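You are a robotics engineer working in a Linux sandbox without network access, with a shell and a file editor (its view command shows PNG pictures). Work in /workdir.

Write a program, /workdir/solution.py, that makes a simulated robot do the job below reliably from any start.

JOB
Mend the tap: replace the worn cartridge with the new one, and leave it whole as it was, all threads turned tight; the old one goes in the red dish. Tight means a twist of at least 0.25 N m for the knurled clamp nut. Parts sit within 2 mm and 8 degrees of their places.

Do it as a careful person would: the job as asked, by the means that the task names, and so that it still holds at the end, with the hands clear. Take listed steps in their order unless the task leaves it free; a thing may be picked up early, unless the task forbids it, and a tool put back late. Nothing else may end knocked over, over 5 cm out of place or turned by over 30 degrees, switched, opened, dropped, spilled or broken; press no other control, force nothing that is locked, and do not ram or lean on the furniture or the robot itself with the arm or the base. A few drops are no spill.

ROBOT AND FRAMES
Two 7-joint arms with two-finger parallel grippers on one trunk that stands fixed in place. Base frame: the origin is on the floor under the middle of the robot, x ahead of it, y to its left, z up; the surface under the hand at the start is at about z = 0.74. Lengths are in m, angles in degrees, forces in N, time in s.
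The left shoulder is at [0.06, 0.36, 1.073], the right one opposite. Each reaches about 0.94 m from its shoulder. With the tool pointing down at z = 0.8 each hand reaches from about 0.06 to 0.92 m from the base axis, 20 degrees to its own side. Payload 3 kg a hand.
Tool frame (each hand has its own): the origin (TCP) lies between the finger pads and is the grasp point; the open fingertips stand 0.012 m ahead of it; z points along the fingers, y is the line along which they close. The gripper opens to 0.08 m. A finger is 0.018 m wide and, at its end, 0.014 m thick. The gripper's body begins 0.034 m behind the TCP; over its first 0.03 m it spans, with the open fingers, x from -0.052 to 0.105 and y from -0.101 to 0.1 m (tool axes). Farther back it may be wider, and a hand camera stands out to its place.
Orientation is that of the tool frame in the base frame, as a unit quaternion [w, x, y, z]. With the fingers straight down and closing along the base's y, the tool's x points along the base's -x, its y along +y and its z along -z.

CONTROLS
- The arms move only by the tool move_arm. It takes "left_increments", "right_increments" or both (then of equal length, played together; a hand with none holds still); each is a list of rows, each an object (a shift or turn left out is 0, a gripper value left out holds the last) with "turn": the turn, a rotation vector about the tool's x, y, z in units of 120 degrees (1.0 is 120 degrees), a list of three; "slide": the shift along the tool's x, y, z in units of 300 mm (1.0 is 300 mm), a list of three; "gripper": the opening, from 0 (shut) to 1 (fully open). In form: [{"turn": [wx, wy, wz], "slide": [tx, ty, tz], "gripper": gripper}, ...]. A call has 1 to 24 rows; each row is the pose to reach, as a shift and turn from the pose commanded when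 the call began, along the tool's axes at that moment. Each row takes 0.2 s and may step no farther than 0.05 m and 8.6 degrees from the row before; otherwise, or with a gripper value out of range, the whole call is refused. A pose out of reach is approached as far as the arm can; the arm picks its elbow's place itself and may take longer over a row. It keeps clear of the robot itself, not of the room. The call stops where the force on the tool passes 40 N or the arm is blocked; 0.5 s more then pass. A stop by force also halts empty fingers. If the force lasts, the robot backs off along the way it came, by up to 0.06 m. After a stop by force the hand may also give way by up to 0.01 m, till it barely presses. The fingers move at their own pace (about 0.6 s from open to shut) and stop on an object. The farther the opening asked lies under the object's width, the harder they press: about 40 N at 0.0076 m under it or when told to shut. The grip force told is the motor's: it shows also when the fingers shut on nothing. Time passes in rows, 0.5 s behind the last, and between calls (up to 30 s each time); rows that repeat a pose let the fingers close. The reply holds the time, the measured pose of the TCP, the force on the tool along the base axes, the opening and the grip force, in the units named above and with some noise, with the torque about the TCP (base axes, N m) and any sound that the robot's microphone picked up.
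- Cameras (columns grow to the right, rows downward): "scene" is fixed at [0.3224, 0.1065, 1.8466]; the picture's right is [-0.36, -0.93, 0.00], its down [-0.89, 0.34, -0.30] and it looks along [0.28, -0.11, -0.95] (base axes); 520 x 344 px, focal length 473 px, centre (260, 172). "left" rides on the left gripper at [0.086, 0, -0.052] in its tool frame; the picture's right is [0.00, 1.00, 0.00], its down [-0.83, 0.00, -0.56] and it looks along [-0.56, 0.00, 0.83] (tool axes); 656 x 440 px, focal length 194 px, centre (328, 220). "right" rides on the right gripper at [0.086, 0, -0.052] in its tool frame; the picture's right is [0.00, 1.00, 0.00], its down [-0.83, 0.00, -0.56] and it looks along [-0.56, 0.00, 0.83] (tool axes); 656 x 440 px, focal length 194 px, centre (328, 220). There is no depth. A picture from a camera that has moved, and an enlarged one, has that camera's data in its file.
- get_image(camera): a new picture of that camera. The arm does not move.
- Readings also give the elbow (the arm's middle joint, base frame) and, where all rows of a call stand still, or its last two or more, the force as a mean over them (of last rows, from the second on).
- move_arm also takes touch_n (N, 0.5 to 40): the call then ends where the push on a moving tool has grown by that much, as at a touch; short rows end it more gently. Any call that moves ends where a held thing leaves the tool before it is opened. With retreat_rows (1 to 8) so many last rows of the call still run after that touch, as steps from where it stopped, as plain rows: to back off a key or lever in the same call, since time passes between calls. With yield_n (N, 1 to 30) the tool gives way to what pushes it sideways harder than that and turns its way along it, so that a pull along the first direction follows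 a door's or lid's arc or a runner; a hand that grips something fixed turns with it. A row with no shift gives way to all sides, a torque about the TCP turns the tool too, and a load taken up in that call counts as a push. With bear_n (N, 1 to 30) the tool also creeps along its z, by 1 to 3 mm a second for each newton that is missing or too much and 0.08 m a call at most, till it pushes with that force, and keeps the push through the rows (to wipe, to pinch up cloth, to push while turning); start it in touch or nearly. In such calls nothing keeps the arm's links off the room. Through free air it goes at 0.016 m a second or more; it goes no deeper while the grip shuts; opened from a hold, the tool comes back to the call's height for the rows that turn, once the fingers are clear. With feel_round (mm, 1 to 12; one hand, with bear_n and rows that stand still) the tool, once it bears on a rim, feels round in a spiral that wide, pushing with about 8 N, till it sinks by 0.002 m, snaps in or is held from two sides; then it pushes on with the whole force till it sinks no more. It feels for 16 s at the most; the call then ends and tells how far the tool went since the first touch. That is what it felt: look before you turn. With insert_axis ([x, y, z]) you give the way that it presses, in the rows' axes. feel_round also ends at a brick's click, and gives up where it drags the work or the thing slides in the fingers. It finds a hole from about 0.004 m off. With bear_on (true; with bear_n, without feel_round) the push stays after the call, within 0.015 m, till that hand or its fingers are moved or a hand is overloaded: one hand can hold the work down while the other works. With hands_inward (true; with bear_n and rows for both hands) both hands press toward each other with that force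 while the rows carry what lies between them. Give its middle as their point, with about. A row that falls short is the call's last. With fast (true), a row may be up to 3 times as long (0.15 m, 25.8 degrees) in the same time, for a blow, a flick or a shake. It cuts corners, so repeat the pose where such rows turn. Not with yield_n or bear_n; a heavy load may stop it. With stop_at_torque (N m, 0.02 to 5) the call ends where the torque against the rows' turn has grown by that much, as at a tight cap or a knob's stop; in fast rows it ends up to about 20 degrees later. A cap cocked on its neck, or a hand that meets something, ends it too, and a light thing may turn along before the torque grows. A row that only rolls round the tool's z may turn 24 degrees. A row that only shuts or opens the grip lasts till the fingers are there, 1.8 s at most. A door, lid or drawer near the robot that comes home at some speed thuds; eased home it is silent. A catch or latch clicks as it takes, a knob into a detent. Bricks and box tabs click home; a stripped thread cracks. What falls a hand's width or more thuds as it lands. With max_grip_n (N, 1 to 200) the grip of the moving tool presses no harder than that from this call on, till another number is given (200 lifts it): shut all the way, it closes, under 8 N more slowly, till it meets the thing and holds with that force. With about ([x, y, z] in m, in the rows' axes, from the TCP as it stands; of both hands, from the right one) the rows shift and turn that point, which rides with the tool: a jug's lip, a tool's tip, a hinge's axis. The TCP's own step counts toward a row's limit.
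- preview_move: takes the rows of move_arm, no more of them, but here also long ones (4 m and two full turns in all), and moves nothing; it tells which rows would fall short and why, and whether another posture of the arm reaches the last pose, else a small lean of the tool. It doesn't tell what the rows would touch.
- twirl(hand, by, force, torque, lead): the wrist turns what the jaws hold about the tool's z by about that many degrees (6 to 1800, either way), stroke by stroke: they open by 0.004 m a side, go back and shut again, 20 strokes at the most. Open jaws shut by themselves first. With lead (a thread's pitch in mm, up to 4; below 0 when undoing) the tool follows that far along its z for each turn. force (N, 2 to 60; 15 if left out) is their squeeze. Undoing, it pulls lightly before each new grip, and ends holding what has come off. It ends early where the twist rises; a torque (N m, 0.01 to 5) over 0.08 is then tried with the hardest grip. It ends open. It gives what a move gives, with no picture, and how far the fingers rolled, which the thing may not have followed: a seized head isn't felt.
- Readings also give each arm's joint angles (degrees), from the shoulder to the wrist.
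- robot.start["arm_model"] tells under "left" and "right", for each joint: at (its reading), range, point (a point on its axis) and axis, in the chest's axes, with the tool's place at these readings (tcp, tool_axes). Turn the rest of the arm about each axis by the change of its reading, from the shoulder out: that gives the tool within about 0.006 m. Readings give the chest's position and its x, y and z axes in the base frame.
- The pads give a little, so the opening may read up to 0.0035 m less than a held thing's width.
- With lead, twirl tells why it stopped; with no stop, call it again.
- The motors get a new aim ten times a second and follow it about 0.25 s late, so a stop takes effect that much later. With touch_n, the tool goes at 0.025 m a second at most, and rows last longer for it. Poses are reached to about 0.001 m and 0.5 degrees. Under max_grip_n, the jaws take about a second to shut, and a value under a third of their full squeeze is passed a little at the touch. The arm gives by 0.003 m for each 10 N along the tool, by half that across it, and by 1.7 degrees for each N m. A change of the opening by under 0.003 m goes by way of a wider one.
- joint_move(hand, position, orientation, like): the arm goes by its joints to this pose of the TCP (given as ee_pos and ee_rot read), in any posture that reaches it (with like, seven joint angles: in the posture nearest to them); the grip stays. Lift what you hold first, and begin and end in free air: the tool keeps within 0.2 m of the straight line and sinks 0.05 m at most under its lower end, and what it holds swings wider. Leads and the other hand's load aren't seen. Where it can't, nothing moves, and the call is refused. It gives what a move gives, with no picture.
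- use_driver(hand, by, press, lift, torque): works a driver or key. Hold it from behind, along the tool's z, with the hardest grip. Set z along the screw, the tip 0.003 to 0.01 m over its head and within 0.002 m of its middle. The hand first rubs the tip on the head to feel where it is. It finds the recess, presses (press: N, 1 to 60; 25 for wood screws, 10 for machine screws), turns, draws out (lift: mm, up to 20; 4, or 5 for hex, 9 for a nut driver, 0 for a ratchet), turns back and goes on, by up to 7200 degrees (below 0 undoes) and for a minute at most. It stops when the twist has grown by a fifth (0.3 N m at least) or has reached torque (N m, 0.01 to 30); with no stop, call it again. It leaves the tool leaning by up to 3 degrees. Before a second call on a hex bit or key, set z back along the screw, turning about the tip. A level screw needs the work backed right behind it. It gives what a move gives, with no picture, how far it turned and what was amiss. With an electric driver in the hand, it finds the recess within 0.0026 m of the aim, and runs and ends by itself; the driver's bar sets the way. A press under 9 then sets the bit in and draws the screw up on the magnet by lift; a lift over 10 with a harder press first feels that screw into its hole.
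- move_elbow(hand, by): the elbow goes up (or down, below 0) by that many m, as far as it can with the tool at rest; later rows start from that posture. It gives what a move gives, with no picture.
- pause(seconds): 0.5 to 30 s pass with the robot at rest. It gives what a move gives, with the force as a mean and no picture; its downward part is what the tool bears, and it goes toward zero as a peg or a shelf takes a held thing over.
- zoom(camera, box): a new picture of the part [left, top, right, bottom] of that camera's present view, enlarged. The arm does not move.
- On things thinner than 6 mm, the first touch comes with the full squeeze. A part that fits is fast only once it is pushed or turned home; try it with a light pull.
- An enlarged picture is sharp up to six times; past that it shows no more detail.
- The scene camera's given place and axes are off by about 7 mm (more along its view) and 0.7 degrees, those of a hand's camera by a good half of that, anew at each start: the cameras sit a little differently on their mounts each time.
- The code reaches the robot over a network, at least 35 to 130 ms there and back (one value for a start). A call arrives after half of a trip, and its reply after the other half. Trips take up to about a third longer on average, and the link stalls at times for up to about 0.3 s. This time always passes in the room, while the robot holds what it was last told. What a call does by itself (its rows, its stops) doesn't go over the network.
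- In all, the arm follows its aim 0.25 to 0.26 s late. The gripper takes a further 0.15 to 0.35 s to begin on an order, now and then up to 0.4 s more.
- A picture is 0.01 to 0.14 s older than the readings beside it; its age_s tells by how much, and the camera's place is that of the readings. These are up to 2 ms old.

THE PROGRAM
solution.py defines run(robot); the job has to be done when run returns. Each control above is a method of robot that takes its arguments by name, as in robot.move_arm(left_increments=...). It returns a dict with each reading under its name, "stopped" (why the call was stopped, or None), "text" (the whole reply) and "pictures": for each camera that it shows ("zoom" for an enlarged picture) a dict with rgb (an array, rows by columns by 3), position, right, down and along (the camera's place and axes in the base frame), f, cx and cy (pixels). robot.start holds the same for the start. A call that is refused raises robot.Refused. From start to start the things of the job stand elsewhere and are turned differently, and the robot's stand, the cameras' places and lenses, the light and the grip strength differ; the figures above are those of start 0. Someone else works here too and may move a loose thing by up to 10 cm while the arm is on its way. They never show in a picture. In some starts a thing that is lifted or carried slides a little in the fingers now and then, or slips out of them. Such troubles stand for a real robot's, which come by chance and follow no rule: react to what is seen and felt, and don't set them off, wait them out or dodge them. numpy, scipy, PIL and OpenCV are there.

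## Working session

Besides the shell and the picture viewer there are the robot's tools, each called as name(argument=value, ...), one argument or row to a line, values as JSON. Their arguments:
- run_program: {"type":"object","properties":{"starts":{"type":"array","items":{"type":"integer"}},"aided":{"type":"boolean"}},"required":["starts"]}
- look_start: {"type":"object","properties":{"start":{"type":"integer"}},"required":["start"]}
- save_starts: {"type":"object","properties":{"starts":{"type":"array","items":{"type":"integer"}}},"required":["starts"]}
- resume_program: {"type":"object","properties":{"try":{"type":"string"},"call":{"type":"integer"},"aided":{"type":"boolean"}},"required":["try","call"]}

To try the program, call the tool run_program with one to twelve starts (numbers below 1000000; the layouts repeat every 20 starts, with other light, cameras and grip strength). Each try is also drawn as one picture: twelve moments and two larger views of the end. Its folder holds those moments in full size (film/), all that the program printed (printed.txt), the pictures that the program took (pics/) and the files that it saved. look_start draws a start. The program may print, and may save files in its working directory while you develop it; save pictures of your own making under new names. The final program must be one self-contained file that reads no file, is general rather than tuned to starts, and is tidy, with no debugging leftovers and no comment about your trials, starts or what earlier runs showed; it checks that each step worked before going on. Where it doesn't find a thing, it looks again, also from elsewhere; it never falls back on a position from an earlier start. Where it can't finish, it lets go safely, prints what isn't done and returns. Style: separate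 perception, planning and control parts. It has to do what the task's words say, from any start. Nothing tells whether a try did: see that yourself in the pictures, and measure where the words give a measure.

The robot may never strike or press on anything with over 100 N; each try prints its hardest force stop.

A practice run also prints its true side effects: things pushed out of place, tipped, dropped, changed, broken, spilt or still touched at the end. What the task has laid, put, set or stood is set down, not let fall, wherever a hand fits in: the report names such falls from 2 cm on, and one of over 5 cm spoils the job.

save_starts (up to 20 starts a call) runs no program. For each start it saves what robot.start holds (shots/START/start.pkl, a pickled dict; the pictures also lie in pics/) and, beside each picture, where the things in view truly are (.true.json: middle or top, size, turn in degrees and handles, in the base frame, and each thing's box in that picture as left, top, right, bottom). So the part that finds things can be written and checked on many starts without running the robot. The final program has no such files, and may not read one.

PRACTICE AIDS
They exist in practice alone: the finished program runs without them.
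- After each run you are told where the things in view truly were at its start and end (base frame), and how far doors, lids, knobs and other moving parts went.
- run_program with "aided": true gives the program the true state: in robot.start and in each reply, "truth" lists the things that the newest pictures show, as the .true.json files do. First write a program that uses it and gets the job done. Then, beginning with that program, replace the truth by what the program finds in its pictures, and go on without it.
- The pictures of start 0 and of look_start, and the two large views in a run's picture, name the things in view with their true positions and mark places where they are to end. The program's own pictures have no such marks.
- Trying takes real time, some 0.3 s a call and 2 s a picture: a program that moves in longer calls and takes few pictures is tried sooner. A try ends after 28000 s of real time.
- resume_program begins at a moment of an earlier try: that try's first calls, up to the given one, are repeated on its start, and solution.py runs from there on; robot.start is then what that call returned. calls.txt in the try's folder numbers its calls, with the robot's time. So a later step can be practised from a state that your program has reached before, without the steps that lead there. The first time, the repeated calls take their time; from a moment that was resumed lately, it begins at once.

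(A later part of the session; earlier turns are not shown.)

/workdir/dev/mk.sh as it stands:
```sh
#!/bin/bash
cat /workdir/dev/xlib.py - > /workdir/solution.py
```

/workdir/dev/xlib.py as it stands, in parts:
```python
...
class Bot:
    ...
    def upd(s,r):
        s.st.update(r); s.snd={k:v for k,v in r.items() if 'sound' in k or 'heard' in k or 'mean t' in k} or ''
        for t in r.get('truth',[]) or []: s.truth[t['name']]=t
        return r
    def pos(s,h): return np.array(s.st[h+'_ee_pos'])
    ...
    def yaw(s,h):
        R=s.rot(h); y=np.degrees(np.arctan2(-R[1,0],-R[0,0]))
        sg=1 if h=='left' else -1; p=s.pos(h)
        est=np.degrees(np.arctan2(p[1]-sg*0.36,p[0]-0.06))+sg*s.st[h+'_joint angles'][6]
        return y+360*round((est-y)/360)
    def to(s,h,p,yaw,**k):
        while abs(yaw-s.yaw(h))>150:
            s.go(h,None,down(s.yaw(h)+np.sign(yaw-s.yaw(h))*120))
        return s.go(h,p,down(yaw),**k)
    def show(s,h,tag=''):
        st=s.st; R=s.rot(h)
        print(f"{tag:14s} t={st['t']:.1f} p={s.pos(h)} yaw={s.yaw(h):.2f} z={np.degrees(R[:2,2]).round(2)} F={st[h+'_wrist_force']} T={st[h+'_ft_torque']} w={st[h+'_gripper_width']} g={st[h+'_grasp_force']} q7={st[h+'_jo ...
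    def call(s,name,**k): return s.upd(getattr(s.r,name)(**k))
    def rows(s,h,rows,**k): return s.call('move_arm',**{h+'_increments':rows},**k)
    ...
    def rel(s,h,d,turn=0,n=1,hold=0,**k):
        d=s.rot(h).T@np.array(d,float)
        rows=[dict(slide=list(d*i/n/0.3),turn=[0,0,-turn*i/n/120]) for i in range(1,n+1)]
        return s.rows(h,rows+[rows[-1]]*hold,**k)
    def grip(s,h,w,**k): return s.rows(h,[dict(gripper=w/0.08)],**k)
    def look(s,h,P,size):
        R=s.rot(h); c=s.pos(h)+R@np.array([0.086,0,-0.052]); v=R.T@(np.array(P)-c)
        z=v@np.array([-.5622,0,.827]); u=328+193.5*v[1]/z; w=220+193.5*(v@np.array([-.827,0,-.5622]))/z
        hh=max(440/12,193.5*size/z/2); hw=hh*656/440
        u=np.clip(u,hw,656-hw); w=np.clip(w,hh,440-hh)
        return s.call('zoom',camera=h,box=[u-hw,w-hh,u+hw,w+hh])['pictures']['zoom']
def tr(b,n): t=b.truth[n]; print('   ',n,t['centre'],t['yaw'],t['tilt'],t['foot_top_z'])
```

resume_program(
  try="005_start0",
  call=54,
  aided=true,
)

```text
start 0: the program ran to its end; ended at 359 s after 280 calls; force stops 0; side effects: mixer nut is still touched; picture: runs/013_start0/film.png
truly, at the start (base frame, m): mixer tap middle [0.615, -0.073, 0.798], turned -109.0 degrees; new cartridge middle [0.51, 0.344, 0.777], turned -99.0 degrees; chrome dome cover middle [0.624, -0.047, 0.859], turned -109.0 degrees; tap lever middle [0.613, -0.08, 0.892], turned -109.0 degrees; mixer scrap top [0.663, -0.288, 0.744], turned -88.0 degrees; red dish middle [0.663, -0.288, 0.751], turned -88.0 degrees; grey parts tray middle [0.655, 0.255, 0.746], turned -90.0 degrees
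truly, at the end (base frame, m): mixer tap middle [0.615, -0.073, 0.798], turned -109.0 degrees; new cartridge middle [0.51, 0.344, 0.777], turned -99.0 degrees; chrome dome cover middle [0.52, 0.05, 0.752], turned -109.0 degrees; knurled clamp nut middle [0.624, -0.047, 0.855], turned -103.0 degrees; tap lever middle [0.459, -0.133, 0.758], turned -109.0 degrees; worn cartridge middle [0.624, -0.047, 0.856], turned -109.0 degrees; mixer scrap top [0.663, -0.288, 0.744], turned -88.0 degrees; red dish middle [0.663, -0.288, 0.751], turned -88.0 degrees; tap leaflet middle [0.91, -0.007, 0.873], turned -93.0 degrees; grey parts tray middle [0.655, 0.255, 0.746], turned -90.0 degrees
9] yaw=0.34 z=[ 0.34 -0.11] F=[0.2, -0.1, -0.6] T=[-0.06, -0.01, -0.04] w=0.0477 g=27.9 q7=35.0 stop=None 
Tz -0.055+-0.050 Ty sd 0.044
g30            t=145.8 p=[ 0.624  -0.0472  0.8641] yaw=-0.12 z=[-0.34 -0.23] F=[-1.2, -3.4, 0.5] T=[0.02, 0.0, -0.1] w=0.0473 g=27.0 q7=35.1 stop=None 
Tz -0.075+-0.040 Ty sd 0.033
g200           t=159.4 p=[ 0.6238 -0.0473  0.8599] yaw=-0.11 z=[0. 0.] F=[-2.0, -2.9, 0.9] T=[0.08, 0.08, -0.09] w=0.0471 g=39.7 q7=35.1 stop=None 
Tz -0.054+-0.059 Ty sd 0.051
g200           t=173.7 p=[ 0.6243 -0.0471  0.8642] yaw=0.00 z=[-0.23  0.  ] F=[3.1, 3.4, -0.4] T=[-0.11, 0.09, 0.03] w=0.0471 g=39.8 q7=34.8 stop=None 
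Tz -0.033+-0.056 Ty sd 0.107
tight -1.26 Tz 0.050+-0.052 Ty sd 0.051 0.0472 -107.0 -109.0
tight -2.75 Tz 0.010+-0.016 Ty sd 0.065 0.0474 -108.0 -109.0
tight -4.36 Tz 0.035+-0.045 Ty sd 0.087 0.0474 -110.0 -109.0
tight -5.73 Tz 0.095+-0.056 Ty sd 0.126 0.0474 -111.0 -109.0
tight -7.22 Tz 0.080+-0.106 Ty sd 0.204 0.0474 -112.0 -109.0
tight -8.49 Tz 0.133+-0.116 Ty sd 0.205 0.047 -113.0 -109.0
tight -9.87 Tz 0.205+-0.093 Ty sd 0.221 0.047 -114.0 -109.0
tight -11.59 Tz 0.230+-0.076 Ty sd 0.189 0.0471 -115.0 -109.0
tight -12.97 Tz 0.217+-0.067 Ty sd 0.167 0.0474 -116.0 -109.0
tight -14.48 Tz 0.207+-0.066 Ty sd 0.184 0.0477 -116.0 -109.0
tight -15.98 Tz 0.238+-0.057 Ty sd 0.165 0.0478 -116.0 -109.0
tight -17.72 Tz 0.197+-0.077 Ty sd 0.172 0.048 -117.0 -109.0
tight -18.89 Tz 0.150+-0.085 Ty sd 0.166 0.0482 -117.0 -109.0
tight -20.51 Tz 0.122+-0.101 Ty sd 0.148 0.0483 -117.0 -109.0
undo -19.34 Tz 0.040+-0.059 Ty sd 0.153 0.0482 -117.0 -109.0
undo -17.83 Tz 0.130+-0.066 Ty sd 0.146 0.0477 -117.0 -109.0
undo -15.98 Tz 0.163+-0.092 Ty sd 0.143 0.0475 -117.0 -109.0
undo -14.59 Tz 0.147+-0.038 Ty sd 0.151 0.0474 -117.0 -109.0
undo -13.1 Tz 0.170+-0.078 Ty sd 0.143 0.0474 -117.0 -109.0
undo -12.05 Tz 0.000+-0.150 Ty sd 0.142 0.0469 -117.0 -109.0
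undo -10.67 Tz -0.277+-0.163 Ty sd 0.179 0.0469 -116.0 -109.0
undo -9.29 Tz -0.188+-0.169 Ty sd 0.119 0.0471 -115.0 -109.0
undo -7.57 Tz -0.198+-0.063 Ty sd 0.038 0.0471 -114.0 -109.0
undo -6.19 Tz -0.115+-0.072 Ty sd 0.023 0.0471 -112.0 -109.0
undo -4.47 Tz -0.055+-0.036 Ty sd 0.054 0.0471 -111.0 -109.0
undo -3.09 Tz -0.015+-0.052 Ty sd 0.039 0.047 -109.0 -109.0
undo -1.6 Tz -0.070+-0.027 Ty sd 0.058 0.047 -108.0 -109.0
undo -0.23 Tz -0.025+-0.029 Ty sd 0.054 0.047 -106.0 -109.0
undo 1.49 Tz -0.018+-0.048 Ty sd 0.052 0.047 -104.0 -109.0
undo 2.98 Tz 0.003+-0.044 Ty sd 0.066 0.047 -103.0 -109.0
```

```bash
cd /workdir; cut -c1-230 $(ls -d runs/* | tail -1)/printed.txt | head -18
```

```text
g10            t=77.8 p=[ 0.6244 -0.0472  0.8596] yaw=-0.23 z=[-0.12 -0.34] F=[-0.7, 0.2, 0.0] T=[-0.06, -0.03, -0.02] w=0.0478 g=9.3 q7=35.4 stop=None 
Tz -0.066+-0.018 Ty sd 0.031
g10            t=91.7 p=[ 0.6233 -0.0472  0.8639] yaw=-0.34 z=[-0.12 -0.23] F=[0.0, 0.4, -0.8] T=[-0.12, -0.03, 0.0] w=0.0477 g=10.4 q7=35.5 stop=None 
Tz -0.010+-0.030 Ty sd 0.049
g20            t=105.0 p=[ 0.6236 -0.0473  0.86  ] yaw=0.11 z=[0.11 0.23] F=[0.1, 0.2, -0.3] T=[0.08, 0.02, -0.02] w=0.0476 g=19.7 q7=34.8 stop=None 
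Tz -0.051+-0.055 Ty sd 0.056
g20            t=118.8 p=[ 0.6236 -0.047   0.8638] yaw=-0.00 z=[-0.23 -0.11] F=[-0.1, -0.6, 0.8] T=[0.1, 0.03, -0.08] w=0.0479 g=19.4 q7=35.0 stop=None 
Tz -0.043+-0.032 Ty sd 0.051
g30            t=132.3 p=[ 0.6239 -0.0474  0.8599] yaw=0.34 z=[ 0.34 -0.11] F=[0.2, -0.1, -0.6] T=[-0.06, -0.01, -0.04] w=0.0477 g=27.9 q7=35.0 stop=None 
Tz -0.055+-0.050 Ty sd 0.044
g30            t=145.8 p=[ 0.624  -0.0472  0.8641] yaw=-0.12 z=[-0.34 -0.23] F=[-1.2, -3.4, 0.5] T=[0.02, 0.0, -0.1] w=0.0473 g=27.0 q7=35.1 stop=None 
Tz -0.075+-0.040 Ty sd 0.033
g200           t=159.4 p=[ 0.6238 -0.0473  0.8599] yaw=-0.11 z=[0. 0.] F=[-2.0, -2.9, 0.9] T=[0.08, 0.08, -0.09] w=0.0471 g=39.7 q7=35.1 stop=None 
Tz -0.054+-0.059 Ty sd 0.051
g200           t=173.7 p=[ 0.6243 -0.0471  0.8642] yaw=0.00 z=[-0.23  0.  ] F=[3.1, 3.4, -0.4] T=[-0.11, 0.09, 0.03] w=0.0471 g=39.8 q7=34.8 stop=None 
Tz -0.033+-0.056 Ty sd 0.107
tight -1.26 Tz 0.050+-0.052 Ty sd 0.051 0.0472 -107.0 -109.0
tight -2.75 Tz 0.010+-0.016 Ty sd 0.065 0.0474 -108.0 -109.0
```

```bash
cd /workdir; dev/mk.sh <<'E'
def samp(b,h,n=8):
    T=np.array([b.call('pause',seconds=0.5)[h+'_ft_torque'] for i in range(n)])
    return f"Tz {T[:,2].mean():.3f}+-{T[:,2].std():.3f} Ty sd {T[:,:2].std():.3f}"
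def run(robot):
    b=Bot(robot); h='right'
    c=np.array([0.6240,-0.0471]); ty=-109
    b.grip(h,0.06); b.to(h,[*c,0.861],60); b.to(h,[*c,0.861],60); b.grip(h,0,max_grip_n=200)
    for i in range(18):
        r=b.rel(h,[0,0,0],turn=-4,n=2,hold=1); s=samp(b,h,3)
        b.call('get_image',camera=h); print('tight',round(b.yaw(h),2),s,b.st['right_gripper_width'],b.truth['knurled clamp nut']['yaw'],b.truth['mixer tap']['yaw'],b.snd)
    b.grip(h,0.06); b.to(h,[*c,0.861],60); b.to(h,[*c,0.861],60)
    r=b.call('twirl',hand=h,by=180,force=40,torque=0.8); print(r['text'][-120:]); b.call('get_image',camera=h); tr(b,'knurled clamp nut'); tr(b,'mixer tap')
    b.to(h,[*c,0.861],0); b.to(h,[*c,0.861],0); b.grip(h,0)
    for i in range(6):
        r=b.rel(h,[0,0.001,0],n=1,hold=3); b.show(h,'side')
    b.call('get_image',camera=h); tr(b,'mixer tap')
    b.grip(h,0.07); b.to(h,[*c,0.862],0); b.grip(h,0)
    for i in range(6):
        r=b.rel(h,[0,0,0.002],n=1,hold=3); b.show(h,'pull')
    b.call('get_image',camera=h); tr(b,'mixer tap')
E
```

```text
(no output)
```

resume_program(
  try="005_start0",
  call=54,
  aided=true,
)

```text
start 0: the program ran to its end; ended at 216 s after 119 calls; force stops 0; side effects: mixer nut is still touched; picture: runs/014_start0/film.png
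truly, at the start (base frame, m): mixer tap middle [0.615, -0.073, 0.798], turned -109.0 degrees; new cartridge middle [0.51, 0.344, 0.777], turned -99.0 degrees; chrome dome cover middle [0.624, -0.047, 0.859], turned -109.0 degrees; tap lever middle [0.613, -0.08, 0.892], turned -109.0 degrees; mixer scrap top [0.663, -0.288, 0.744], turned -88.0 degrees; red dish middle [0.663, -0.288, 0.751], turned -88.0 degrees; grey parts tray middle [0.655, 0.255, 0.746], turned -90.0 degrees
truly, at the end (base frame, m): mixer tap middle [0.614, -0.072, 0.799], turned -111.0 degrees; new cartridge middle [0.51, 0.344, 0.777], turned -99.0 degrees; chrome dome cover middle [0.52, 0.05, 0.752], turned -109.0 degrees; knurled clamp nut middle [0.623, -0.046, 0.856], turned -126.0 degrees; tap lever middle [0.459, -0.133, 0.758], turned -109.0 degrees; worn cartridge middle [0.623, -0.046, 0.857], turned -112.0 degrees; mixer scrap top [0.663, -0.288, 0.744], turned -88.0 degrees; red dish middle [0.663, -0.288, 0.751], turned -88.0 degrees; tap leaflet middle [0.91, -0.007, 0.873], turned -93.0 degrees; grey parts tray middle [0.655, 0.255, 0.746], turned -90.0 degrees
.271 0.0477 -123.0 -109.0 
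tight 0.34 Tz 0.247+-0.235 Ty sd 0.209 0.0482 -123.0 -109.0 
tight -4.24 Tz 0.000+-0.214 Ty sd 0.151 0.0482 -123.0 -109.0 
tight -8.26 Tz -0.107+-0.207 Ty sd 0.175 0.048 -123.0 -109.0 
tight -12.52 Tz -0.080+-0.107 Ty sd 0.170 0.0474 -123.0 -109.0 
 [-0.0, -0.0002, 1.073]
chest axes: [[1.0, 0.0, 0.0], [0.0, 1.0, 0.0], [0.0, 0.0, 1.0]]
fingers rolled: 180.0
strokes: 3
    knurled clamp nut [0.624, -0.047, 0.855] -126.0 0 [0.848, 0.862]
    mixer tap [0.615, -0.073, 0.798] -111.0 0 [0.74, 0.857]
side           t=196.1 p=[ 0.624  -0.0472  0.8604] yaw=0.23 z=[ 0.12 -0.34] F=[-1.1, -2.5, -1.3] T=[-0.19, 0.1, 0.18] w=0.0481 g=40.4 q7=29.5 stop=None 
side           t=197.5 p=[ 0.624  -0.0472  0.8605] yaw=0.23 z=[ 0.12 -0.34] F=[-1.1, -5.7, -0.4] T=[-0.16, -0.02, -0.11] w=0.0481 g=39.9 q7=29.5 stop=None 
side           t=198.9 p=[ 0.624  -0.0472  0.8604] yaw=0.23 z=[ 0.12 -0.46] F=[-3.4, -8.6, 1.8] T=[-0.33, 0.02, -0.01] w=0.0481 g=39.6 q7=29.5 stop=None 
side           t=200.4 p=[ 0.6241 -0.0471  0.8604] yaw=0.11 z=[ 0.   -0.46] F=[-2.4, -11.5, -0.2] T=[-0.15, 0.12, 0.28] w=0.0481 g=39.7 q7=29.6 stop=None 
side           t=201.8 p=[ 0.6241 -0.0471  0.8604] yaw=0.11 z=[ 0.   -0.46] F=[-3.6, -12.9, -0.7] T=[0.41, 0.02, 0.18] w=0.0481 g=39.8 q7=29.7 stop=None 
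side           t=203.2 p=[ 0.6241 -0.0471  0.8603] yaw=0.11 z=[ 0.   -0.46] F=[-5.5, -15.4, 2.1] T=[0.17, 0.05, 0.32] w=0.0481 g=39.6 q7=29.7 stop=None 
    mixer tap [0.615, -0.073, 0.799] -111.0 0 [0.74, 0.857]
pull           t=209.0 p=[ 0.6242 -0.0472  0.8619] yaw=-0.23 z=[ 0.11 -0.23] F=[-1.4, -12.6, -0.4] T=[-0.09, 0.1, 0.3] w=0.0479 g=40.0 q7=29.7 stop=None 
pull           t=210.5 p=[ 0.6242 -0.0471  0.8619] yaw=-0.23 z=[-0.   -0.11] F=[0.8, -11.1, -4.0] T=[-0.33, 0.07, 0.2] w=0.0479 g=39.6 q7=29.7 stop=None 
pull           t=211.9 p=[ 0.6241 -0.0471  0.862 ] yaw=-0.23 z=[-0.   -0.11] F=[2.0, -11.5, -7.6] T=[-0.17, 0.04, 0.24] w=0.0479 g=39.5 q7=29.7 stop=None 
pull           t=213.3 p=[ 0.624  -0.0471  0.8621] yaw=-0.23 z=[-0.12 -0.23] F=[2.9, -9.5, -13.4] T=[0.16, -0.07, 0.14] w=0.0479 g=39.6 q7=29.7 stop=None 
pull           t=214.8 p=[ 0.6235 -0.0465  0.8627] yaw=-0.12 z=[-0.46 -0.11] F=[4.1, -6.5, -16.4] T=[0.03, -0.03, 0.17] w=0.0479 g=39.3 q7=29.5 stop=None 
pull           t=216.2 p=[ 0.6223 -0.0459  0.8635] yaw=-0.12 z=[-0.46 -0.23] F=[2.8, -6.1, -18.7] T=[-0.03, -0.08, 0.09] w=0.0479 g=40.2 q7=29.5 stop=None 
    mixer tap [0.614, -0.072, 0.799] -111.0 1 [0.74, 0.858]
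```

```bash
cd /workdir; cut -c1-230 $(ls -d runs/* | tail -1)/printed.txt | head -28
```

```text
tight 55.79 Tz -0.030+-0.067 Ty sd 0.098 0.0469 -110.0 -109.0 
tight 51.59 Tz 0.073+-0.327 Ty sd 0.228 0.0469 -114.0 -109.0 
tight 48.01 Tz 0.227+-0.301 Ty sd 0.372 0.0469 -117.0 -109.0 
tight 44.2 Tz 0.130+-0.099 Ty sd 0.141 0.0469 -120.0 -109.0 
tight 40.6 Tz 0.570+-0.135 Ty sd 0.197 0.0473 -122.0 -109.0 
tight 36.36 Tz 0.467+-0.153 Ty sd 0.221 0.0478 -122.0 -109.0 
tight 32.27 Tz 0.023+-0.066 Ty sd 0.088 0.048 -122.0 -109.0 
tight 27.66 Tz 0.040+-0.235 Ty sd 0.190 0.0481 -122.0 -109.0 
tight 23.65 Tz 0.183+-0.082 Ty sd 0.074 0.048 -122.0 -109.0 
tight 19.34 Tz -0.247+-0.046 Ty sd 0.046 0.0478 -122.0 -109.0 
tight 15.17 Tz -0.413+-0.117 Ty sd 0.267 0.047 -122.0 -109.0 
tight 12.29 Tz 0.080+-0.120 Ty sd 0.235 0.0469 -122.0 -109.0 
tight 8.38 Tz 0.517+-0.175 Ty sd 0.125 0.0473 -123.0 -109.0 
tight 4.24 Tz 0.323+-0.117 Ty sd 0.271 0.0477 -123.0 -109.0 
tight 0.34 Tz 0.247+-0.235 Ty sd 0.209 0.0482 -123.0 -109.0 
tight -4.24 Tz 0.000+-0.214 Ty sd 0.151 0.0482 -123.0 -109.0 
tight -8.26 Tz -0.107+-0.207 Ty sd 0.175 0.048 -123.0 -109.0 
tight -12.52 Tz -0.080+-0.107 Ty sd 0.170 0.0474 -123.0 -109.0 
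 [-0.0, -0.0002, 1.073]
chest axes: [[1.0, 0.0, 0.0], [0.0, 1.0, 0.0], [0.0, 0.0, 1.0]]
fingers rolled: 180.0
strokes: 3
    knurled clamp nut [0.624, -0.047, 0.855] -126.0 0 [0.848, 0.862]
    mixer tap [0.615, -0.073, 0.798] -111.0 0 [0.74, 0.857]
side           t=196.1 p=[ 0.624  -0.0472  0.8604] yaw=0.23 z=[ 0.12 -0.34] F=[-1.1, -2.5, -1.3] T=[-0.19, 0.1, 0.18] w=0.0481 g=40.4 q7=29.5 stop=None 
side           t=197.5 p=[ 0.624  -0.0472  0.8605] yaw=0.23 z=[ 0.12 -0.34] F=[-1.1, -5.7, -0.4] T=[-0.16, -0.02, -0.11] w=0.0481 g=39.9 q7=29.5 stop=None 
side           t=198.9 p=[ 0.624  -0.0472  0.8604] yaw=0.23 z=[ 0.12 -0.46] F=[-3.4, -8.6, 1.8] T=[-0.33, 0.02, -0.01] w=0.0481 g=39.6 q7=29.5 stop=None 
side           t=200.4 p=[ 0.6241 -0.0471  0.8604] yaw=0.11 z=[ 0.   -0.46] F=[-2.4, -11.5, -0.2] T=[-0.15, 0.12, 0.28] w=0.0481 g=39.7 q7=29.6 stop=None 
```

```bash
cd /workdir; sed -n '176,186p' runs/011*/calls.txt; dev/mk.sh <<'E'
def run(robot):
    b=Bot(robot); h='right'
    c=np.array([0.6240,-0.0471]); ty=-109
    b.to(h,[*c,0.915],0); b.show(h)
    r=b.rel(h,[0,0,-0.06],n=12,hold=2,touch_n=8); b.show(h,'on')
    for i in range(12):
        r=b.rel(h,[0,0,-0.0015],n=1,hold=2); b.show(h,'push')
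        if b.st['right_wrist_force'][2]>25: break
    print(r['text'][-200:])
    b.look(h,[*c,0.87],0.08); tr(b,'chrome dome cover')
    for i in range(6):
        r=b.rel(h,[0,0,0.002],n=1,hold=2); b.show(h,'pull')
        if b.st['right_wrist_force'][2]<-5: break
    b.grip(h,0.075); b.rel(h,[0,0,0.08],n=3); b.to(h,[*c,0.94],0)
    b.look(h,[*c,0.87],0.08); tr(b,'chrome dome cover')
    n=np.array([0.4699,-0.1003])
    b.to(h,[*n,0.94],71); b.to(h,[*n,0.84],71); b.call('get_image',camera=h); t=b.truth['tap lever']; tr(b,'tap lever')
    a=np.radians(t['yaw']); n=np.array(t['centre'][:2])-0.0345*np.array([np.cos(a),np.sin(a)]); y=t['yaw']+180
    b.to(h,[*n,0.82],y); b.to(h,[*n,0.7565],y); b.to(h,[*n,0.7565],y); b.show(h)
    b.grip(h,0); b.rel(h,[0,0,0.18],n=5);  b.show(h)
    b.look(h,b.pos(h),0.07); tr(b,'tap lever')
    b.to(h,[*c,0.93],71); b.to(h,[*c,0.915],71); b.show(h)
    r=b.rel(h,[0,0,-0.04],n=12,hold=2,touch_n=4); b.show(h,'on')
    for i in range(10):
        r=b.rel(h,[0,0,-0.0015],n=1,hold=2); b.show(h,'push')
        if b.st['right_wrist_force'][2]>18: break
    b.look(h,[*c,0.89],0.08); tr(b,'tap lever')
    for i in range(8):
        r=b.rel(h,[0,0,0.001],n=1,hold=2); b.show(h,'pull')
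        if b.st['right_wrist_force'][2]<-4: break
    b.grip(h,0.075); b.to(h,[*c,0.98],71);b.look(h,[*c,0.89],0.08); tr(b,'tap lever')
E
```

```text
176 431.5 s move_arm
177 432.9 s move_arm
178 433.7 s move_arm
179 434.6 s move_arm
180 436.3 s move_arm
181 437.9 s move_arm
182 438.1 s zoom
183 439.5 s move_arm
184 440.3 s move_arm
185 442.9 s move_arm
186 444.2 s move_arm
```

resume_program(
  try="011_start0",
  call=183,
  aided=true,
)

```text
start 0: the program ran to its end; ended at 504 s after 55 calls; force stops 0; side effects: none; picture: runs/015_start0/film.png
truly, at the start (base frame, m): mixer tap middle [0.615, -0.073, 0.798], turned -109.0 degrees; new cartridge middle [0.51, 0.344, 0.777], turned -99.0 degrees; chrome dome cover middle [0.624, -0.047, 0.859], turned -109.0 degrees; tap lever middle [0.613, -0.08, 0.892], turned -109.0 degrees; mixer scrap top [0.663, -0.288, 0.744], turned -88.0 degrees; red dish middle [0.663, -0.288, 0.751], turned -88.0 degrees; grey parts tray middle [0.655, 0.255, 0.746], turned -90.0 degrees
truly, at the end (base frame, m): mixer tap middle [0.615, -0.073, 0.798], turned -109.0 degrees; new cartridge middle [0.624, -0.047, 0.856], turned -109.0 degrees; chrome dome cover middle [0.624, -0.047, 0.859], turned -109.0 degrees; knurled clamp nut middle [0.624, -0.047, 0.855], turned -120.0 degrees; tap lever middle [0.52, -0.203, 0.758], turned -95.0 degrees; worn cartridge middle [0.661, -0.288, 0.78], turned 179.0 degrees; tap leaflet middle [0.91, -0.007, 0.873], turned -93.0 degrees; red dish middle [0.663, -0.288, 0.751], turned -88.0 degrees; grey parts tray middle [0.655, 0.255, 0.746], turned -90.0 degrees
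0.16  0.03] F=[0.2, -0.2, 0.7] T=[-0.02, 0.01, -0.02] w=0.0 g=28.0 q7=-40.1 stop=stopped in row 5 (right hand): the force on the tool changed 
push           t=483.9 p=[ 0.624  -0.0472  0.9052] yaw=71.04 z=[0. 0.] F=[-0.4, 0.4, 2.0] T=[-0.04, 0.03, -0.01] w=0.0 g=28.7 q7=-40.0 stop=None 
push           t=485.2 p=[ 0.6239 -0.0472  0.9052] yaw=71.04 z=[0. 0.] F=[-2.2, -1.7, 6.1] T=[-0.06, 0.0, 0.03] w=0.0 g=28.2 q7=-40.0 stop=None 
push           t=486.4 p=[ 0.6239 -0.0472  0.9052] yaw=71.04 z=[0. 0.] F=[-1.9, -2.0, 7.7] T=[-0.03, 0.04, 0.03] w=0.0 g=28.5 q7=-40.0 stop=None 
push           t=487.6 p=[ 0.6239 -0.0472  0.9052] yaw=71.20 z=[0.25 0.04] F=[-4.6, -3.4, 11.8] T=[0.0, 0.06, 0.01] w=0.0 g=28.0 q7=-40.0 stop=None 
push           t=488.8 p=[ 0.6239 -0.0472  0.9052] yaw=71.20 z=[0.25 0.04] F=[-4.6, -2.6, 14.4] T=[-0.1, 0.11, 0.03] w=0.0 g=28.4 q7=-40.0 stop=None 
push           t=490.1 p=[ 0.6239 -0.0472  0.9051] yaw=71.20 z=[0.25 0.04] F=[-6.3, -3.0, 17.4] T=[-0.07, 0.07, 0.03] w=0.0 g=28.2 q7=-40.0 stop=None 
push           t=491.3 p=[ 0.6239 -0.0472  0.9051] yaw=71.20 z=[0.25 0.04] F=[-6.6, -5.1, 20.4] T=[-0.04, 0.1, -0.01] w=0.0 g=28.8 q7=-40.0 stop=None 
    tap lever [0.52, -0.203, 0.758] -95.0 0 [0.74, 0.776]
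pull           t=492.7 p=[ 0.6239 -0.0472  0.9051] yaw=71.20 z=[0.25 0.04] F=[-6.1, -4.3, 19.2] T=[-0.05, 0.1, 0.04] w=0.0 g=28.6 q7=-40.0 stop=None 
pull           t=493.9 p=[ 0.6239 -0.0472  0.9051] yaw=71.20 z=[0.25 0.04] F=[-5.8, -3.9, 17.8] T=[-0.06, 0.08, 0.01] w=0.0 g=28.3 q7=-40.0 stop=None 
pull           t=495.1 p=[ 0.6239 -0.0472  0.9051] yaw=71.20 z=[0.25 0.04] F=[-5.4, -3.9, 15.6] T=[-0.04, 0.07, 0.02] w=0.0 g=28.4 q7=-40.0 stop=None 
pull           t=496.4 p=[ 0.6239 -0.0472  0.9052] yaw=71.20 z=[0.28 0.2 ] F=[-2.8, -1.5, 13.6] T=[-0.04, 0.1, 0.01] w=0.0 g=28.2 q7=-40.0 stop=None 
pull           t=497.6 p=[ 0.6239 -0.0472  0.9052] yaw=71.20 z=[0.25 0.04] F=[-2.0, 0.2, 10.9] T=[-0.07, 0.09, -0.01] w=0.0 g=28.4 q7=-40.0 stop=None 
pull           t=498.9 p=[ 0.6239 -0.0472  0.9052] yaw=71.20 z=[0.09 0.07] F=[-3.4, -1.9, 9.7] T=[-0.01, 0.05, 0.0] w=0.0 g=28.2 q7=-40.0 stop=None 
pull           t=500.1 p=[ 0.624  -0.0472  0.9052] yaw=71.20 z=[0.09 0.07] F=[-1.5, -1.8, 8.4] T=[-0.05, 0.03, 0.04] w=0.0 g=28.6 q7=-40.0 stop=None 
pull           t=501.3 p=[ 0.624  -0.0472  0.9052] yaw=71.20 z=[0.09 0.07] F=[-1.5, -1.2, 5.9] T=[-0.05, 0.02, -0.05] w=0.0 g=28.7 q7=-40.0 stop=None 
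    tap lever [0.52, -0.203, 0.758] -95.0 0 [0.74, 0.776]
```

```bash
cd /workdir; cut -c1-250 $(ls -d runs/* | tail -1)/printed.txt | head -30
```

```text
               t=440.5 p=[ 0.6238 -0.0467  0.9154] yaw=-0.11 z=[-0.23  0.11] F=[0.4, 0.9, 0.8] T=[-0.01, 0.03, 0.0] w=0.055 g=40.0 q7=27.9 stop=None 
on             t=443.6 p=[ 0.6238 -0.0466  0.8617] yaw=-0.11 z=[-0.34  0.11] F=[0.0, 0.0, 0.2] T=[-0.01, 0.02, -0.03] w=0.055 g=39.7 q7=27.8 stop=stopped in row 13 (right hand): the force on the tool change 
push           t=444.9 p=[ 0.6238 -0.0466  0.8617] yaw=-0.11 z=[-0.34  0.11] F=[-1.9, -1.5, 3.1] T=[-0.02, -0.04, -0.03] w=0.055 g=39.8 q7=27.8 stop=None 
push           t=446.1 p=[ 0.6239 -0.0466  0.8617] yaw=-0.11 z=[-0.23  0.11] F=[-1.6, -0.8, 6.0] T=[0.11, -0.07, -0.05] w=0.055 g=40.3 q7=27.8 stop=None 
push           t=447.3 p=[ 0.6239 -0.0466  0.8617] yaw=-0.23 z=[-0.23  0.12] F=[-2.4, -2.3, 10.6] T=[0.01, 0.04, 0.0] w=0.055 g=40.2 q7=27.9 stop=None 
push           t=448.6 p=[ 0.6239 -0.0466  0.8617] yaw=-0.23 z=[-0.23  0.12] F=[-3.1, -2.5, 11.5] T=[-0.14, 0.11, 0.08] w=0.055 g=40.1 q7=27.9 stop=None 
push           t=449.8 p=[ 0.6239 -0.0466  0.8617] yaw=-0.23 z=[-0.23  0.12] F=[-4.3, -2.9, 13.9] T=[-0.1, 0.03, -0.07] w=0.055 g=39.6 q7=27.9 stop=None 
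push           t=451.0 p=[ 0.6239 -0.0466  0.8616] yaw=-0.23 z=[0. 0.] F=[-5.9, -3.6, 17.4] T=[-0.13, 0.03, -0.06] w=0.055 g=39.5 q7=28.0 stop=None 
push           t=452.2 p=[ 0.6244 -0.0466  0.861 ] yaw=-0.34 z=[0.   0.11] F=[-6.5, -3.9, 19.0] T=[-0.05, 0.03, -0.1] w=0.055 g=40.5 q7=28.0 stop=None 
push           t=453.5 p=[ 0.6245 -0.0468  0.8598] yaw=-0.34 z=[0.   0.11] F=[-7.0, -4.4, 20.8] T=[-0.17, 0.04, -0.13] w=0.055 g=39.5 q7=28.0 stop=None 
push           t=454.7 p=[ 0.6245 -0.0468  0.8598] yaw=-0.46 z=[0.   0.11] F=[-7.8, -4.7, 20.9] T=[-0.11, 0.02, -0.13] w=0.055 g=39.8 q7=28.1 stop=None 
push           t=455.9 p=[ 0.6245 -0.0468  0.8598] yaw=-0.46 z=[0.12 0.11] F=[-6.5, -5.7, 25.0] T=[-0.22, 0.1, -0.1] w=0.055 g=40.1 q7=28.1 stop=None 
push           t=457.2 p=[ 0.6245 -0.0468  0.8598] yaw=-0.34 z=[ 0.11 -0.  ] F=[-11.9, -6.1, 28.1] T=[-0.12, -0.05, -0.19] w=0.055 g=39.6 q7=28.1 stop=None 
urn about the tool's z of: [120.0, -270.0]
chest position: [-0.0007, -0.0002, 1.0731]
chest axes: [[1.0, 0.0, 0.0009], [0.0, 1.0, 0.0001], [-0.0009, -0.0001, 1.0]]
stops so far: 1, the hardest at 40 N
    chrome dome cover [0.624, -0.047, 0.859] -109.0 0 [0.847, 0.872]
pull           t=458.5 p=[ 0.6245 -0.0468  0.8597] yaw=-0.34 z=[0.11 0.11] F=[-5.4, -4.9, 22.6] T=[-0.11, -0.01, -0.03] w=0.055 g=39.8 q7=28.1 stop=None 
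pull           t=459.8 p=[ 0.6245 -0.0468  0.8597] yaw=-0.34 z=[ 0.11 -0.  ] F=[-5.2, -3.2, 19.5] T=[-0.13, -0.04, -0.11] w=0.055 g=40.3 q7=28.1 stop=None 
pull           t=461.0 p=[ 0.6245 -0.0468  0.8598] yaw=-0.34 z=[ 0.11 -0.  ] F=[-4.3, -3.2, 16.4] T=[-0.17, -0.09, -0.08] w=0.055 g=40.0 q7=28.1 stop=None 
pull           t=462.2 p=[ 0.6245 -0.0468  0.8598] yaw=-0.23 z=[ 0.11 -0.  ] F=[-2.2, -2.7, 11.4] T=[-0.13, -0.04, -0.11] w=0.055 g=39.9 q7=28.1 stop=None 
pull           t=463.4 p=[ 0.6244 -0.0469  0.8598] yaw=-0.11 z=[0. 0.] F=[0.5, -0.3, 7.9] T=[-0.08, -0.11, -0.02] w=0.055 g=39.7 q7=27.9 stop=None 
pull           t=464.7 p=[ 0.6242 -0.0469  0.8598] yaw=-0.11 z=[-0.11  0.  ] F=[-0.6, -2.8, 6.7] T=[0.05, -0.11, -0.03] w=0.055 g=39.8 q7=27.9 stop=None 
    chrome dome cover [0.624, -0.047, 0.859] -109.0 0 [0.847, 0.872]
    tap lever [0.459, -0.133, 0.758] -109.0 0 [0.74, 0.776]
               t=475.3 p=[ 0.4699 -0.101   0.7556] yaw=71.04 z=[-0.16  0.03] F=[0.2, 0.1, 0.1] T=[0.02, -0.02, -0.01] w=0.0751 g=0.1 q7=-33.6 stop=None 
               t=478.5 p=[ 0.4688 -0.1013  0.9357] yaw=71.04 z=[0.03 0.16] F=[0.0, 0.3, -1.2] T=[-0.01, 0.0, 0.0] w=0.0 g=28.2 q7=-38.7 stop=None 
    tap lever [0.52, -0.203, 0.758] -95.0 0 [0.74, 0.776]
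               t=481.1 p=[ 0.6227 -0.0475  0.9141] yaw=71.04 z=[-0.16  0.03] F=[-1.1, -0.8, -0.1] T=[0.04, 0.02, -0.03] w=0.0 g=28.2 q7=-40.1 stop=None 
```

```bash
cd /workdir; sed -n '183,187p' runs/015*/calls.txt; python3 - <<'E'
s=open('/workdir/dev/xlib.py').read()
s=s.replace("if 'sound' in k or 'heard' in k or 'mean t' in k}","if not k.startswith(('left','right','chest')) and k not in ('stopped','text','t','truth','pictures','stops so far','arm_model')}")
open('/workdir/dev/xlib.py','w').write(s)
E
dev/mk.sh <<'E'
def run(robot):
    b=Bot(robot); h='right'
    c=np.array([0.6240,-0.0471]); ty=-109
    b.show(h,'on')
    for i in range(6):
        r=b.rel(h,[0,0,0.0015],n=1,hold=2); b.show(h,'pull')
        if b.st['right_wrist_force'][2]<-6: break
    r=b.rel(h,[0,0,-0.02],n=10,hold=2,touch_n=15); b.show(h,'on')
    for i in range(6):
        r=b.rel(h,[0,0,0.0015],n=1,hold=2); b.show(h,'pull')
        if b.st['right_wrist_force'][2]<-6: break
    r=b.rel(h,[0,0,-0.02],n=10,hold=2,touch_n=10); b.show(h,'on')
    b.grip(h,0.075); b.rel(h,[0,0,0.08],n=3); b.to(h,[*c,0.94],0)
    n=np.array([0.4699,-0.1003])
    b.to(h,[*n,0.94],71); 
    for z in (0.84,0.82,0.80,0.78,0.765,0.757):
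        b.to(h,[*n,z],71); b.call('get_image',camera=h); print(z); tr(b,'tap lever')
    b.to(h,[*n,0.85],71); t=b.truth['tap lever']
    a=np.radians(t['yaw']); n=np.array(t['centre'][:2])-0.0345*np.array([np.cos(a),np.sin(a)]); y=t['yaw']+180
    b.to(h,[*n,0.85],y); b.to(h,[*n,0.7565],y); b.to(h,[*n,0.7565],y); b.show(h)
    b.grip(h,0); b.rel(h,[0,0,0.18],n=5);  b.show(h)
    b.look(h,b.pos(h),0.07); tr(b,'tap lever')
    b.to(h,[*c,0.93],71); b.to(h,[*c,0.915],71); b.show(h)
    r=b.rel(h,[0,0,-0.04],n=12,hold=2,touch_n=4); b.show(h,'on')
    for i in range(10):
        r=b.rel(h,[0,0,-0.0015],n=1,hold=2); b.show(h,'push')
        if b.st['right_wrist_force'][2]>15: break
    b.look(h,[*c,0.89],0.08); tr(b,'tap lever')
    for i in range(12):
        r=b.rel(h,[0,0,0.0015],n=1,hold=2); b.show(h,'pull')
E
```

```text
183 439.7 s move_arm
184 440.5 s move_arm
185 443.6 s move_arm
186 444.9 s move_arm
187 446.1 s move_arm
```

resume_program(
  try="015_start0",
  call=185,
  aided=true,
)

```text
start 0: the program ran to its end; ended at 515 s after 63 calls; force stops 1, the hardest at 40 N; side effects: mixer lever is still touched; picture: runs/016_start0/film.png
truly, at the start (base frame, m): mixer tap middle [0.615, -0.073, 0.798], turned -109.0 degrees; new cartridge middle [0.51, 0.344, 0.777], turned -99.0 degrees; chrome dome cover middle [0.624, -0.047, 0.859], turned -109.0 degrees; tap lever middle [0.613, -0.08, 0.892], turned -109.0 degrees; mixer scrap top [0.663, -0.288, 0.744], turned -88.0 degrees; red dish middle [0.663, -0.288, 0.751], turned -88.0 degrees; grey parts tray middle [0.655, 0.255, 0.746], turned -90.0 degrees
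truly, at the end (base frame, m): mixer tap middle [0.615, -0.072, 0.798], turned -110.0 degrees; new cartridge middle [0.623, -0.046, 0.856], turned -110.0 degrees; chrome dome cover middle [0.624, -0.045, 0.859], turned -110.0 degrees; knurled clamp nut middle [0.624, -0.046, 0.855], turned -120.0 degrees; tap lever middle [0.613, -0.078, 0.912], turned -109.0 degrees; worn cartridge middle [0.661, -0.288, 0.78], turned 179.0 degrees; mixer scrap top [0.663, -0.288, 0.744], turned -88.0 degrees; red dish middle [0.663, -0.288, 0.751], turned -88.0 degrees; tap leaflet middle [0.91, -0.007, 0.873], turned -93.0 degrees; grey parts tray middle [0.655, 0.255, 0.746], turned -90.0 degrees
6228 -0.0486  0.8974] yaw=70.78 z=[ 0.04 -0.25] F=[-0.3, 0.7, -0.5] T=[-0.01, -0.01, 0.01] w=0.0418 g=39.7 q7=-38.8 stop=None 
push           t=497.2 p=[ 0.6226 -0.0482  0.8956] yaw=70.78 z=[ 0.04 -0.25] F=[0.1, 0.4, -1.0] T=[0.01, -0.03, 0.02] w=0.0418 g=40.5 q7=-38.7 stop=None 
push           t=498.4 p=[ 0.6227 -0.0487  0.8942] yaw=70.78 z=[ 0.04 -0.25] F=[-0.8, 0.8, -1.6] T=[0.05, 0.0, 0.05] w=0.0418 g=39.9 q7=-38.7 stop=None 
push           t=499.6 p=[ 0.6229 -0.0484  0.8934] yaw=70.62 z=[ 0.07 -0.09] F=[-0.5, 0.3, 0.5] T=[0.08, -0.05, 0.02] w=0.0418 g=40.0 q7=-38.8 stop=None 
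    tap lever [0.613, -0.078, 0.894] -109.0 1 [0.875, 0.913]
pull           t=501.0 p=[ 0.6228 -0.0483  0.8937] yaw=70.78 z=[ 0.04 -0.25] F=[-0.1, -0.2, -0.6] T=[0.03, -0.05, 0.0] w=0.0418 g=40.3 q7=-38.7 stop=None 
pull           t=502.2 p=[ 0.6229 -0.0485  0.8955] yaw=70.78 z=[ 0.04 -0.25] F=[0.1, 0.2, -1.7] T=[0.03, 0.03, 0.03] w=0.0418 g=40.2 q7=-38.7 stop=None 
pull           t=503.4 p=[ 0.6231 -0.0485  0.8972] yaw=70.78 z=[ 0.04 -0.25] F=[0.4, 0.2, -1.3] T=[0.03, -0.01, -0.02] w=0.0418 g=39.9 q7=-38.7 stop=None 
pull           t=504.7 p=[ 0.6228 -0.0484  0.8989] yaw=70.78 z=[ 0.04 -0.25] F=[-0.2, 0.3, -1.2] T=[0.04, -0.01, -0.02] w=0.0418 g=40.3 q7=-38.8 stop=None 
pull           t=505.9 p=[ 0.6227 -0.0483  0.9006] yaw=70.78 z=[ 0.04 -0.25] F=[0.1, -0.3, -1.7] T=[-0.05, 0.0, -0.02] w=0.0418 g=40.0 q7=-38.8 stop=None 
pull           t=507.1 p=[ 0.623  -0.0483  0.9015] yaw=70.62 z=[-0.05 -0.32] F=[-1.3, -2.2, -1.5] T=[0.0, 0.01, 0.0] w=0.0418 g=40.0 q7=-38.7 stop=None 
pull           t=508.4 p=[ 0.6228 -0.0481  0.9029] yaw=70.72 z=[ 0.01 -0.41] F=[-1.0, -3.0, -2.2] T=[0.01, 0.01, -0.03] w=0.0418 g=40.0 q7=-38.7 stop=None 
pull           t=509.6 p=[ 0.6229 -0.0481  0.9042] yaw=70.72 z=[-0.15 -0.39] F=[-1.3, -2.2, -2.1] T=[0.01, 0.01, 0.01] w=0.0418 g=39.6 q7=-38.7 stop=None 
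pull           t=510.9 p=[ 0.6229 -0.0482  0.9064] yaw=70.78 z=[ 0.04 -0.25] F=[-1.2, 0.0, -1.1] T=[0.02, -0.01, 0.01] w=0.0418 g=40.0 q7=-38.8 stop=None 
pull           t=512.1 p=[ 0.623 -0.048  0.908] yaw=70.78 z=[ 0.04 -0.25] F=[0.1, 0.1, -0.2] T=[0.0, -0.01, -0.02] w=0.0418 g=39.5 q7=-38.8 stop=None 
pull           t=513.3 p=[ 0.623  -0.0481  0.9096] yaw=70.78 z=[ 0.04 -0.25] F=[0.0, -0.3, -1.2] T=[0.03, 0.0, 0.02] w=0.0418 g=40.2 q7=-38.8 stop=None 
pull           t=514.5 p=[ 0.6229 -0.0483  0.9112] yaw=70.78 z=[ 0.04 -0.25] F=[0.4, 0.1, -0.8] T=[-0.01, -0.03, 0.0] w=0.0418 g=40.4 q7=-38.9 stop=None
```

```bash
cd /workdir; cut -c1-250 $(ls -d runs/* | tail -1)/printed.txt | head -42
```

```text
on             t=443.6 p=[ 0.6238 -0.0467  0.8619] yaw=-0.11 z=[-0.34  0.11] F=[0.6, 0.3, 0.6] T=[-0.02, -0.01, -0.03] w=0.055 g=40.2 q7=27.8 stop=stopped in row 13 (right hand): the force on the tool change {'stopped in row 13 (right hand)': "the fo
pull           t=444.9 p=[ 0.6238 -0.0468  0.8636] yaw=-0.11 z=[-0.34  0.11] F=[0.5, 0.9, 0.5] T=[0.0, -0.01, 0.03] w=0.055 g=40.1 q7=27.8 stop=None 
pull           t=446.1 p=[ 0.6237 -0.0467  0.8643] yaw=-0.11 z=[-0.34  0.11] F=[-0.5, 0.1, 0.6] T=[0.0, 0.01, 0.0] w=0.055 g=40.0 q7=27.8 stop=None 
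pull           t=447.3 p=[ 0.6237 -0.0468  0.8655] yaw=-0.11 z=[-0.34  0.11] F=[0.0, 0.2, -1.2] T=[-0.01, 0.01, -0.01] w=0.055 g=40.1 q7=27.8 stop=None 
pull           t=448.5 p=[ 0.6237 -0.0468  0.8675] yaw=-0.11 z=[-0.34  0.11] F=[0.5, 0.2, -0.5] T=[-0.01, 0.0, 0.02] w=0.055 g=39.5 q7=27.8 stop=None 
pull           t=449.8 p=[ 0.6238 -0.0468  0.8695] yaw=-0.11 z=[-0.34  0.11] F=[-0.1, -1.0, -0.2] T=[0.04, 0.05, 0.01] w=0.055 g=39.4 q7=27.8 stop=None 
pull           t=451.0 p=[ 0.6238 -0.0468  0.8702] yaw=-0.11 z=[-0.34  0.11] F=[-0.8, -0.7, -0.8] T=[0.01, -0.03, -0.02] w=0.055 g=39.6 q7=27.8 stop=None 
on             t=453.6 p=[ 0.624  -0.047   0.8617] yaw=-0.11 z=[-0.34  0.11] F=[-0.6, -0.2, -0.1] T=[0.0, 0.04, 0.01] w=0.055 g=39.7 q7=27.8 stop=stopped in row 10 (right hand): the force on the tool change {'stopped in row 10 (right hand)': "the for
pull           t=454.8 p=[ 0.6236 -0.0467  0.8628] yaw=-0.11 z=[-0.34  0.11] F=[-0.3, -0.1, 0.7] T=[0.0, 0.03, -0.01] w=0.055 g=40.0 q7=27.8 stop=None 
pull           t=456.1 p=[ 0.6238 -0.0468  0.8647] yaw=-0.11 z=[-0.34  0.11] F=[0.7, -0.3, -0.4] T=[-0.02, -0.03, -0.01] w=0.055 g=40.3 q7=27.8 stop=None 
pull           t=457.3 p=[ 0.6238 -0.047   0.8659] yaw=-0.11 z=[-0.34  0.11] F=[-0.2, -1.1, -0.8] T=[0.0, 0.0, -0.01] w=0.055 g=39.6 q7=27.8 stop=None 
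pull           t=458.5 p=[ 0.6236 -0.047   0.868 ] yaw=-0.11 z=[-0.34  0.11] F=[-0.2, -0.3, 0.2] T=[0.0, 0.02, -0.02] w=0.055 g=40.1 q7=27.8 stop=None 
pull           t=459.8 p=[ 0.6237 -0.0469  0.869 ] yaw=-0.11 z=[-0.34  0.11] F=[-0.1, 0.2, -0.4] T=[-0.03, -0.03, 0.0] w=0.055 g=40.1 q7=27.8 stop=None 
pull           t=461.0 p=[ 0.6236 -0.0469  0.8707] yaw=-0.11 z=[-0.34  0.11] F=[0.4, 0.2, -0.5] T=[0.0, 0.0, 0.0] w=0.055 g=40.2 q7=27.9 stop=None 
on             t=463.3 p=[ 0.6239 -0.0467  0.8615] yaw=-0.11 z=[-0.34  0.11] F=[0.7, -0.3, 0.6] T=[-0.04, 0.0, 0.01] w=0.055 g=39.7 q7=27.9 stop=stopped in row 9 (right hand): the force on the tool changed {'stopped in row 9 (right hand)': "the force
0.84
    tap lever [0.459, -0.133, 0.758] -109.0 0 [0.74, 0.776]
0.82
    tap lever [0.508, -0.189, 0.758] -97.0 0 [0.74, 0.776]
0.8
    tap lever [0.52, -0.203, 0.758] -95.0 0 [0.74, 0.776]
0.78
    tap lever [0.52, -0.203, 0.758] -95.0 0 [0.74, 0.776]
0.765
    tap lever [0.52, -0.203, 0.758] -95.0 0 [0.74, 0.776]
0.757
    tap lever [0.52, -0.203, 0.758] -95.0 0 [0.74, 0.776]
               t=480.0 p=[ 0.5241 -0.1725  0.7575] yaw=84.00 z=[0.36 0.63] F=[1.7, -10.5, 4.0] T=[0.56, -0.2, -0.69] w=0.0749 g=0.1 q7=-59.2 stop=None 
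               t=483.4 p=[ 0.5226 -0.1669  0.9354] yaw=85.38 z=[-0.17 -0.32] F=[-0.3, -0.1, -0.7] T=[0.03, 0.07, 0.0] w=0.0418 g=40.0 q7=-61.8 stop=None 
    tap lever [0.521, -0.198, 0.937] -94.0 1 [0.918, 0.956]
               t=485.9 p=[ 0.6234 -0.048   0.9138] yaw=70.78 z=[ 0.04 -0.25] F=[-0.2, -0.3, -1.4] T=[0.02, 0.01, 0.04] w=0.0418 g=40.3 q7=-38.9 stop=None 
on             t=487.3 p=[ 0.6233 -0.0479  0.9084] yaw=70.78 z=[-0.05 -0.32] F=[-1.1, -1.3, -0.5] T=[0.0, 0.03, -0.01] w=0.0418 g=40.6 q7=-38.9 stop=stopped in row 4 (right hand): the force on the tool changed {'stopped in row 4 (right hand)': "the f
push           t=488.5 p=[ 0.6232 -0.0479  0.9084] yaw=70.62 z=[ 0.04 -0.25] F=[-0.8, -0.3, 2.7] T=[-0.03, -0.01, 0.02] w=0.0418 g=39.2 q7=-38.9 stop=None 
push           t=489.8 p=[ 0.6231 -0.048   0.9082] yaw=70.62 z=[ 0.04 -0.25] F=[-1.8, -0.5, 6.0] T=[-0.01, 0.03, 0.02] w=0.0418 g=40.0 q7=-38.8 stop=None 
push           t=491.0 p=[ 0.623  -0.048   0.9081] yaw=70.62 z=[ 0.04 -0.25] F=[-2.9, -1.7, 8.2] T=[-0.02, 0.05, 0.03] w=0.0418 g=40.4 q7=-38.8 stop=None 
push           t=492.2 p=[ 0.6227 -0.0482  0.902 ] yaw=70.78 z=[ 0.04 -0.25] F=[-0.1, -0.6, -1.2] T=[0.01, -0.01, -0.03] w=0.0418 g=40.4 q7=-38.8 stop=None 
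push           t=493.5 p=[ 0.6228 -0.0485  0.9001] yaw=70.78 z=[ 0.04 -0.25] F=[-0.3, -0.2, -1.2] T=[0.0, 0.0, 0.02] w=0.0418 g=40.1 q7=-38.8 stop=None 
push           t=494.7 p=[ 0.6227 -0.0484  0.899 ] yaw=70.78 z=[ 0.04 -0.25] F=[0.0, -0.5, -1.2] T=[0.03, -0.02, 0.02] w=0.0418 g=40.1 q7=-38.8 stop=None 
push           t=495.9 p=[ 0.6228 -0.0486  0.8974] yaw=70.78 z=[ 0.04 -0.25] F=[-0.3, 0.7, -0.5] T=[-0.01, -0.01, 0.01] w=0.0418 g=39.7 q7=-38.8 stop=None 
push           t=497.2 p=[ 0.6226 -0.0482  0.8956] yaw=70.78 z=[ 0.04 -0.25] F=[0.1, 0.4, -1.0] T=[0.01, -0.03, 0.02] w=0.0418 g=40.5 q7=-38.7 stop=None 
push           t=498.4 p=[ 0.6227 -0.0487  0.8942] yaw=70.78 z=[ 0.04 -0.25] F=[-0.8, 0.8, -1.6] T=[0.05, 0.0, 0.05] w=0.0418 g=39.9 q7=-38.7 stop=None 
push           t=499.6 p=[ 0.6229 -0.0484  0.8934] yaw=70.62 z=[ 0.07 -0.09] F=[-0.5, 0.3, 0.5] T=[0.08, -0.05, 0.02] w=0.0418 g=40.0 q7=-38.8 stop=None 
```

```bash
cd /workdir; python3 - <<'E'
s=open('/workdir/dev/xlib.py').read()
s=s.replace("('left','right','chest')","('left','right','chest','stopped')")
open('/workdir/dev/xlib.py','w').write(s)
E
dev/mk.sh <<'E'
def pull(b,h):
    z=b.pos(h)[2]
    r=b.rel(h,[0,0,0.004],n=4,hold=3); b.show(h,'   pull')
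    held=b.pos(h)[2]-z<0.0015
    b.rel(h,[0,0,-0.004],n=2,hold=2); return held
def run(robot):
    b=Bot(robot); h='right'
    c=np.array([0.6240,-0.0471]); ty=-109
    b.show(h,'on')
    b.grip(h,0.07); b.call('pause',seconds=1); b.to(h,[*c,0.860],0); b.grip(h,0); b.show(h,'regrasp'); 
    if not pull(b,h):
      for f in (6,12,18,24,30):
        r=b.rows(h,[{}]*12,bear_n=f); b.show(h,f'bear{f}')
        b.rel(h,[0,0,0.001],n=1,touch_n=1); b.call('pause',seconds=0.5); b.show(h)
        b.grip(h,0.07); b.call('pause',seconds=1); b.to(h,[*c,0.860],0); b.grip(h,0); b.call('get_image',camera=h); tr(b,'chrome dome cover')
        if pull(b,h): break
    for i in range(10):
        r=b.rel(h,[0,0,0.0015],n=1,hold=2); b.show(h,'pull')
E
```

```text
(no output)
```

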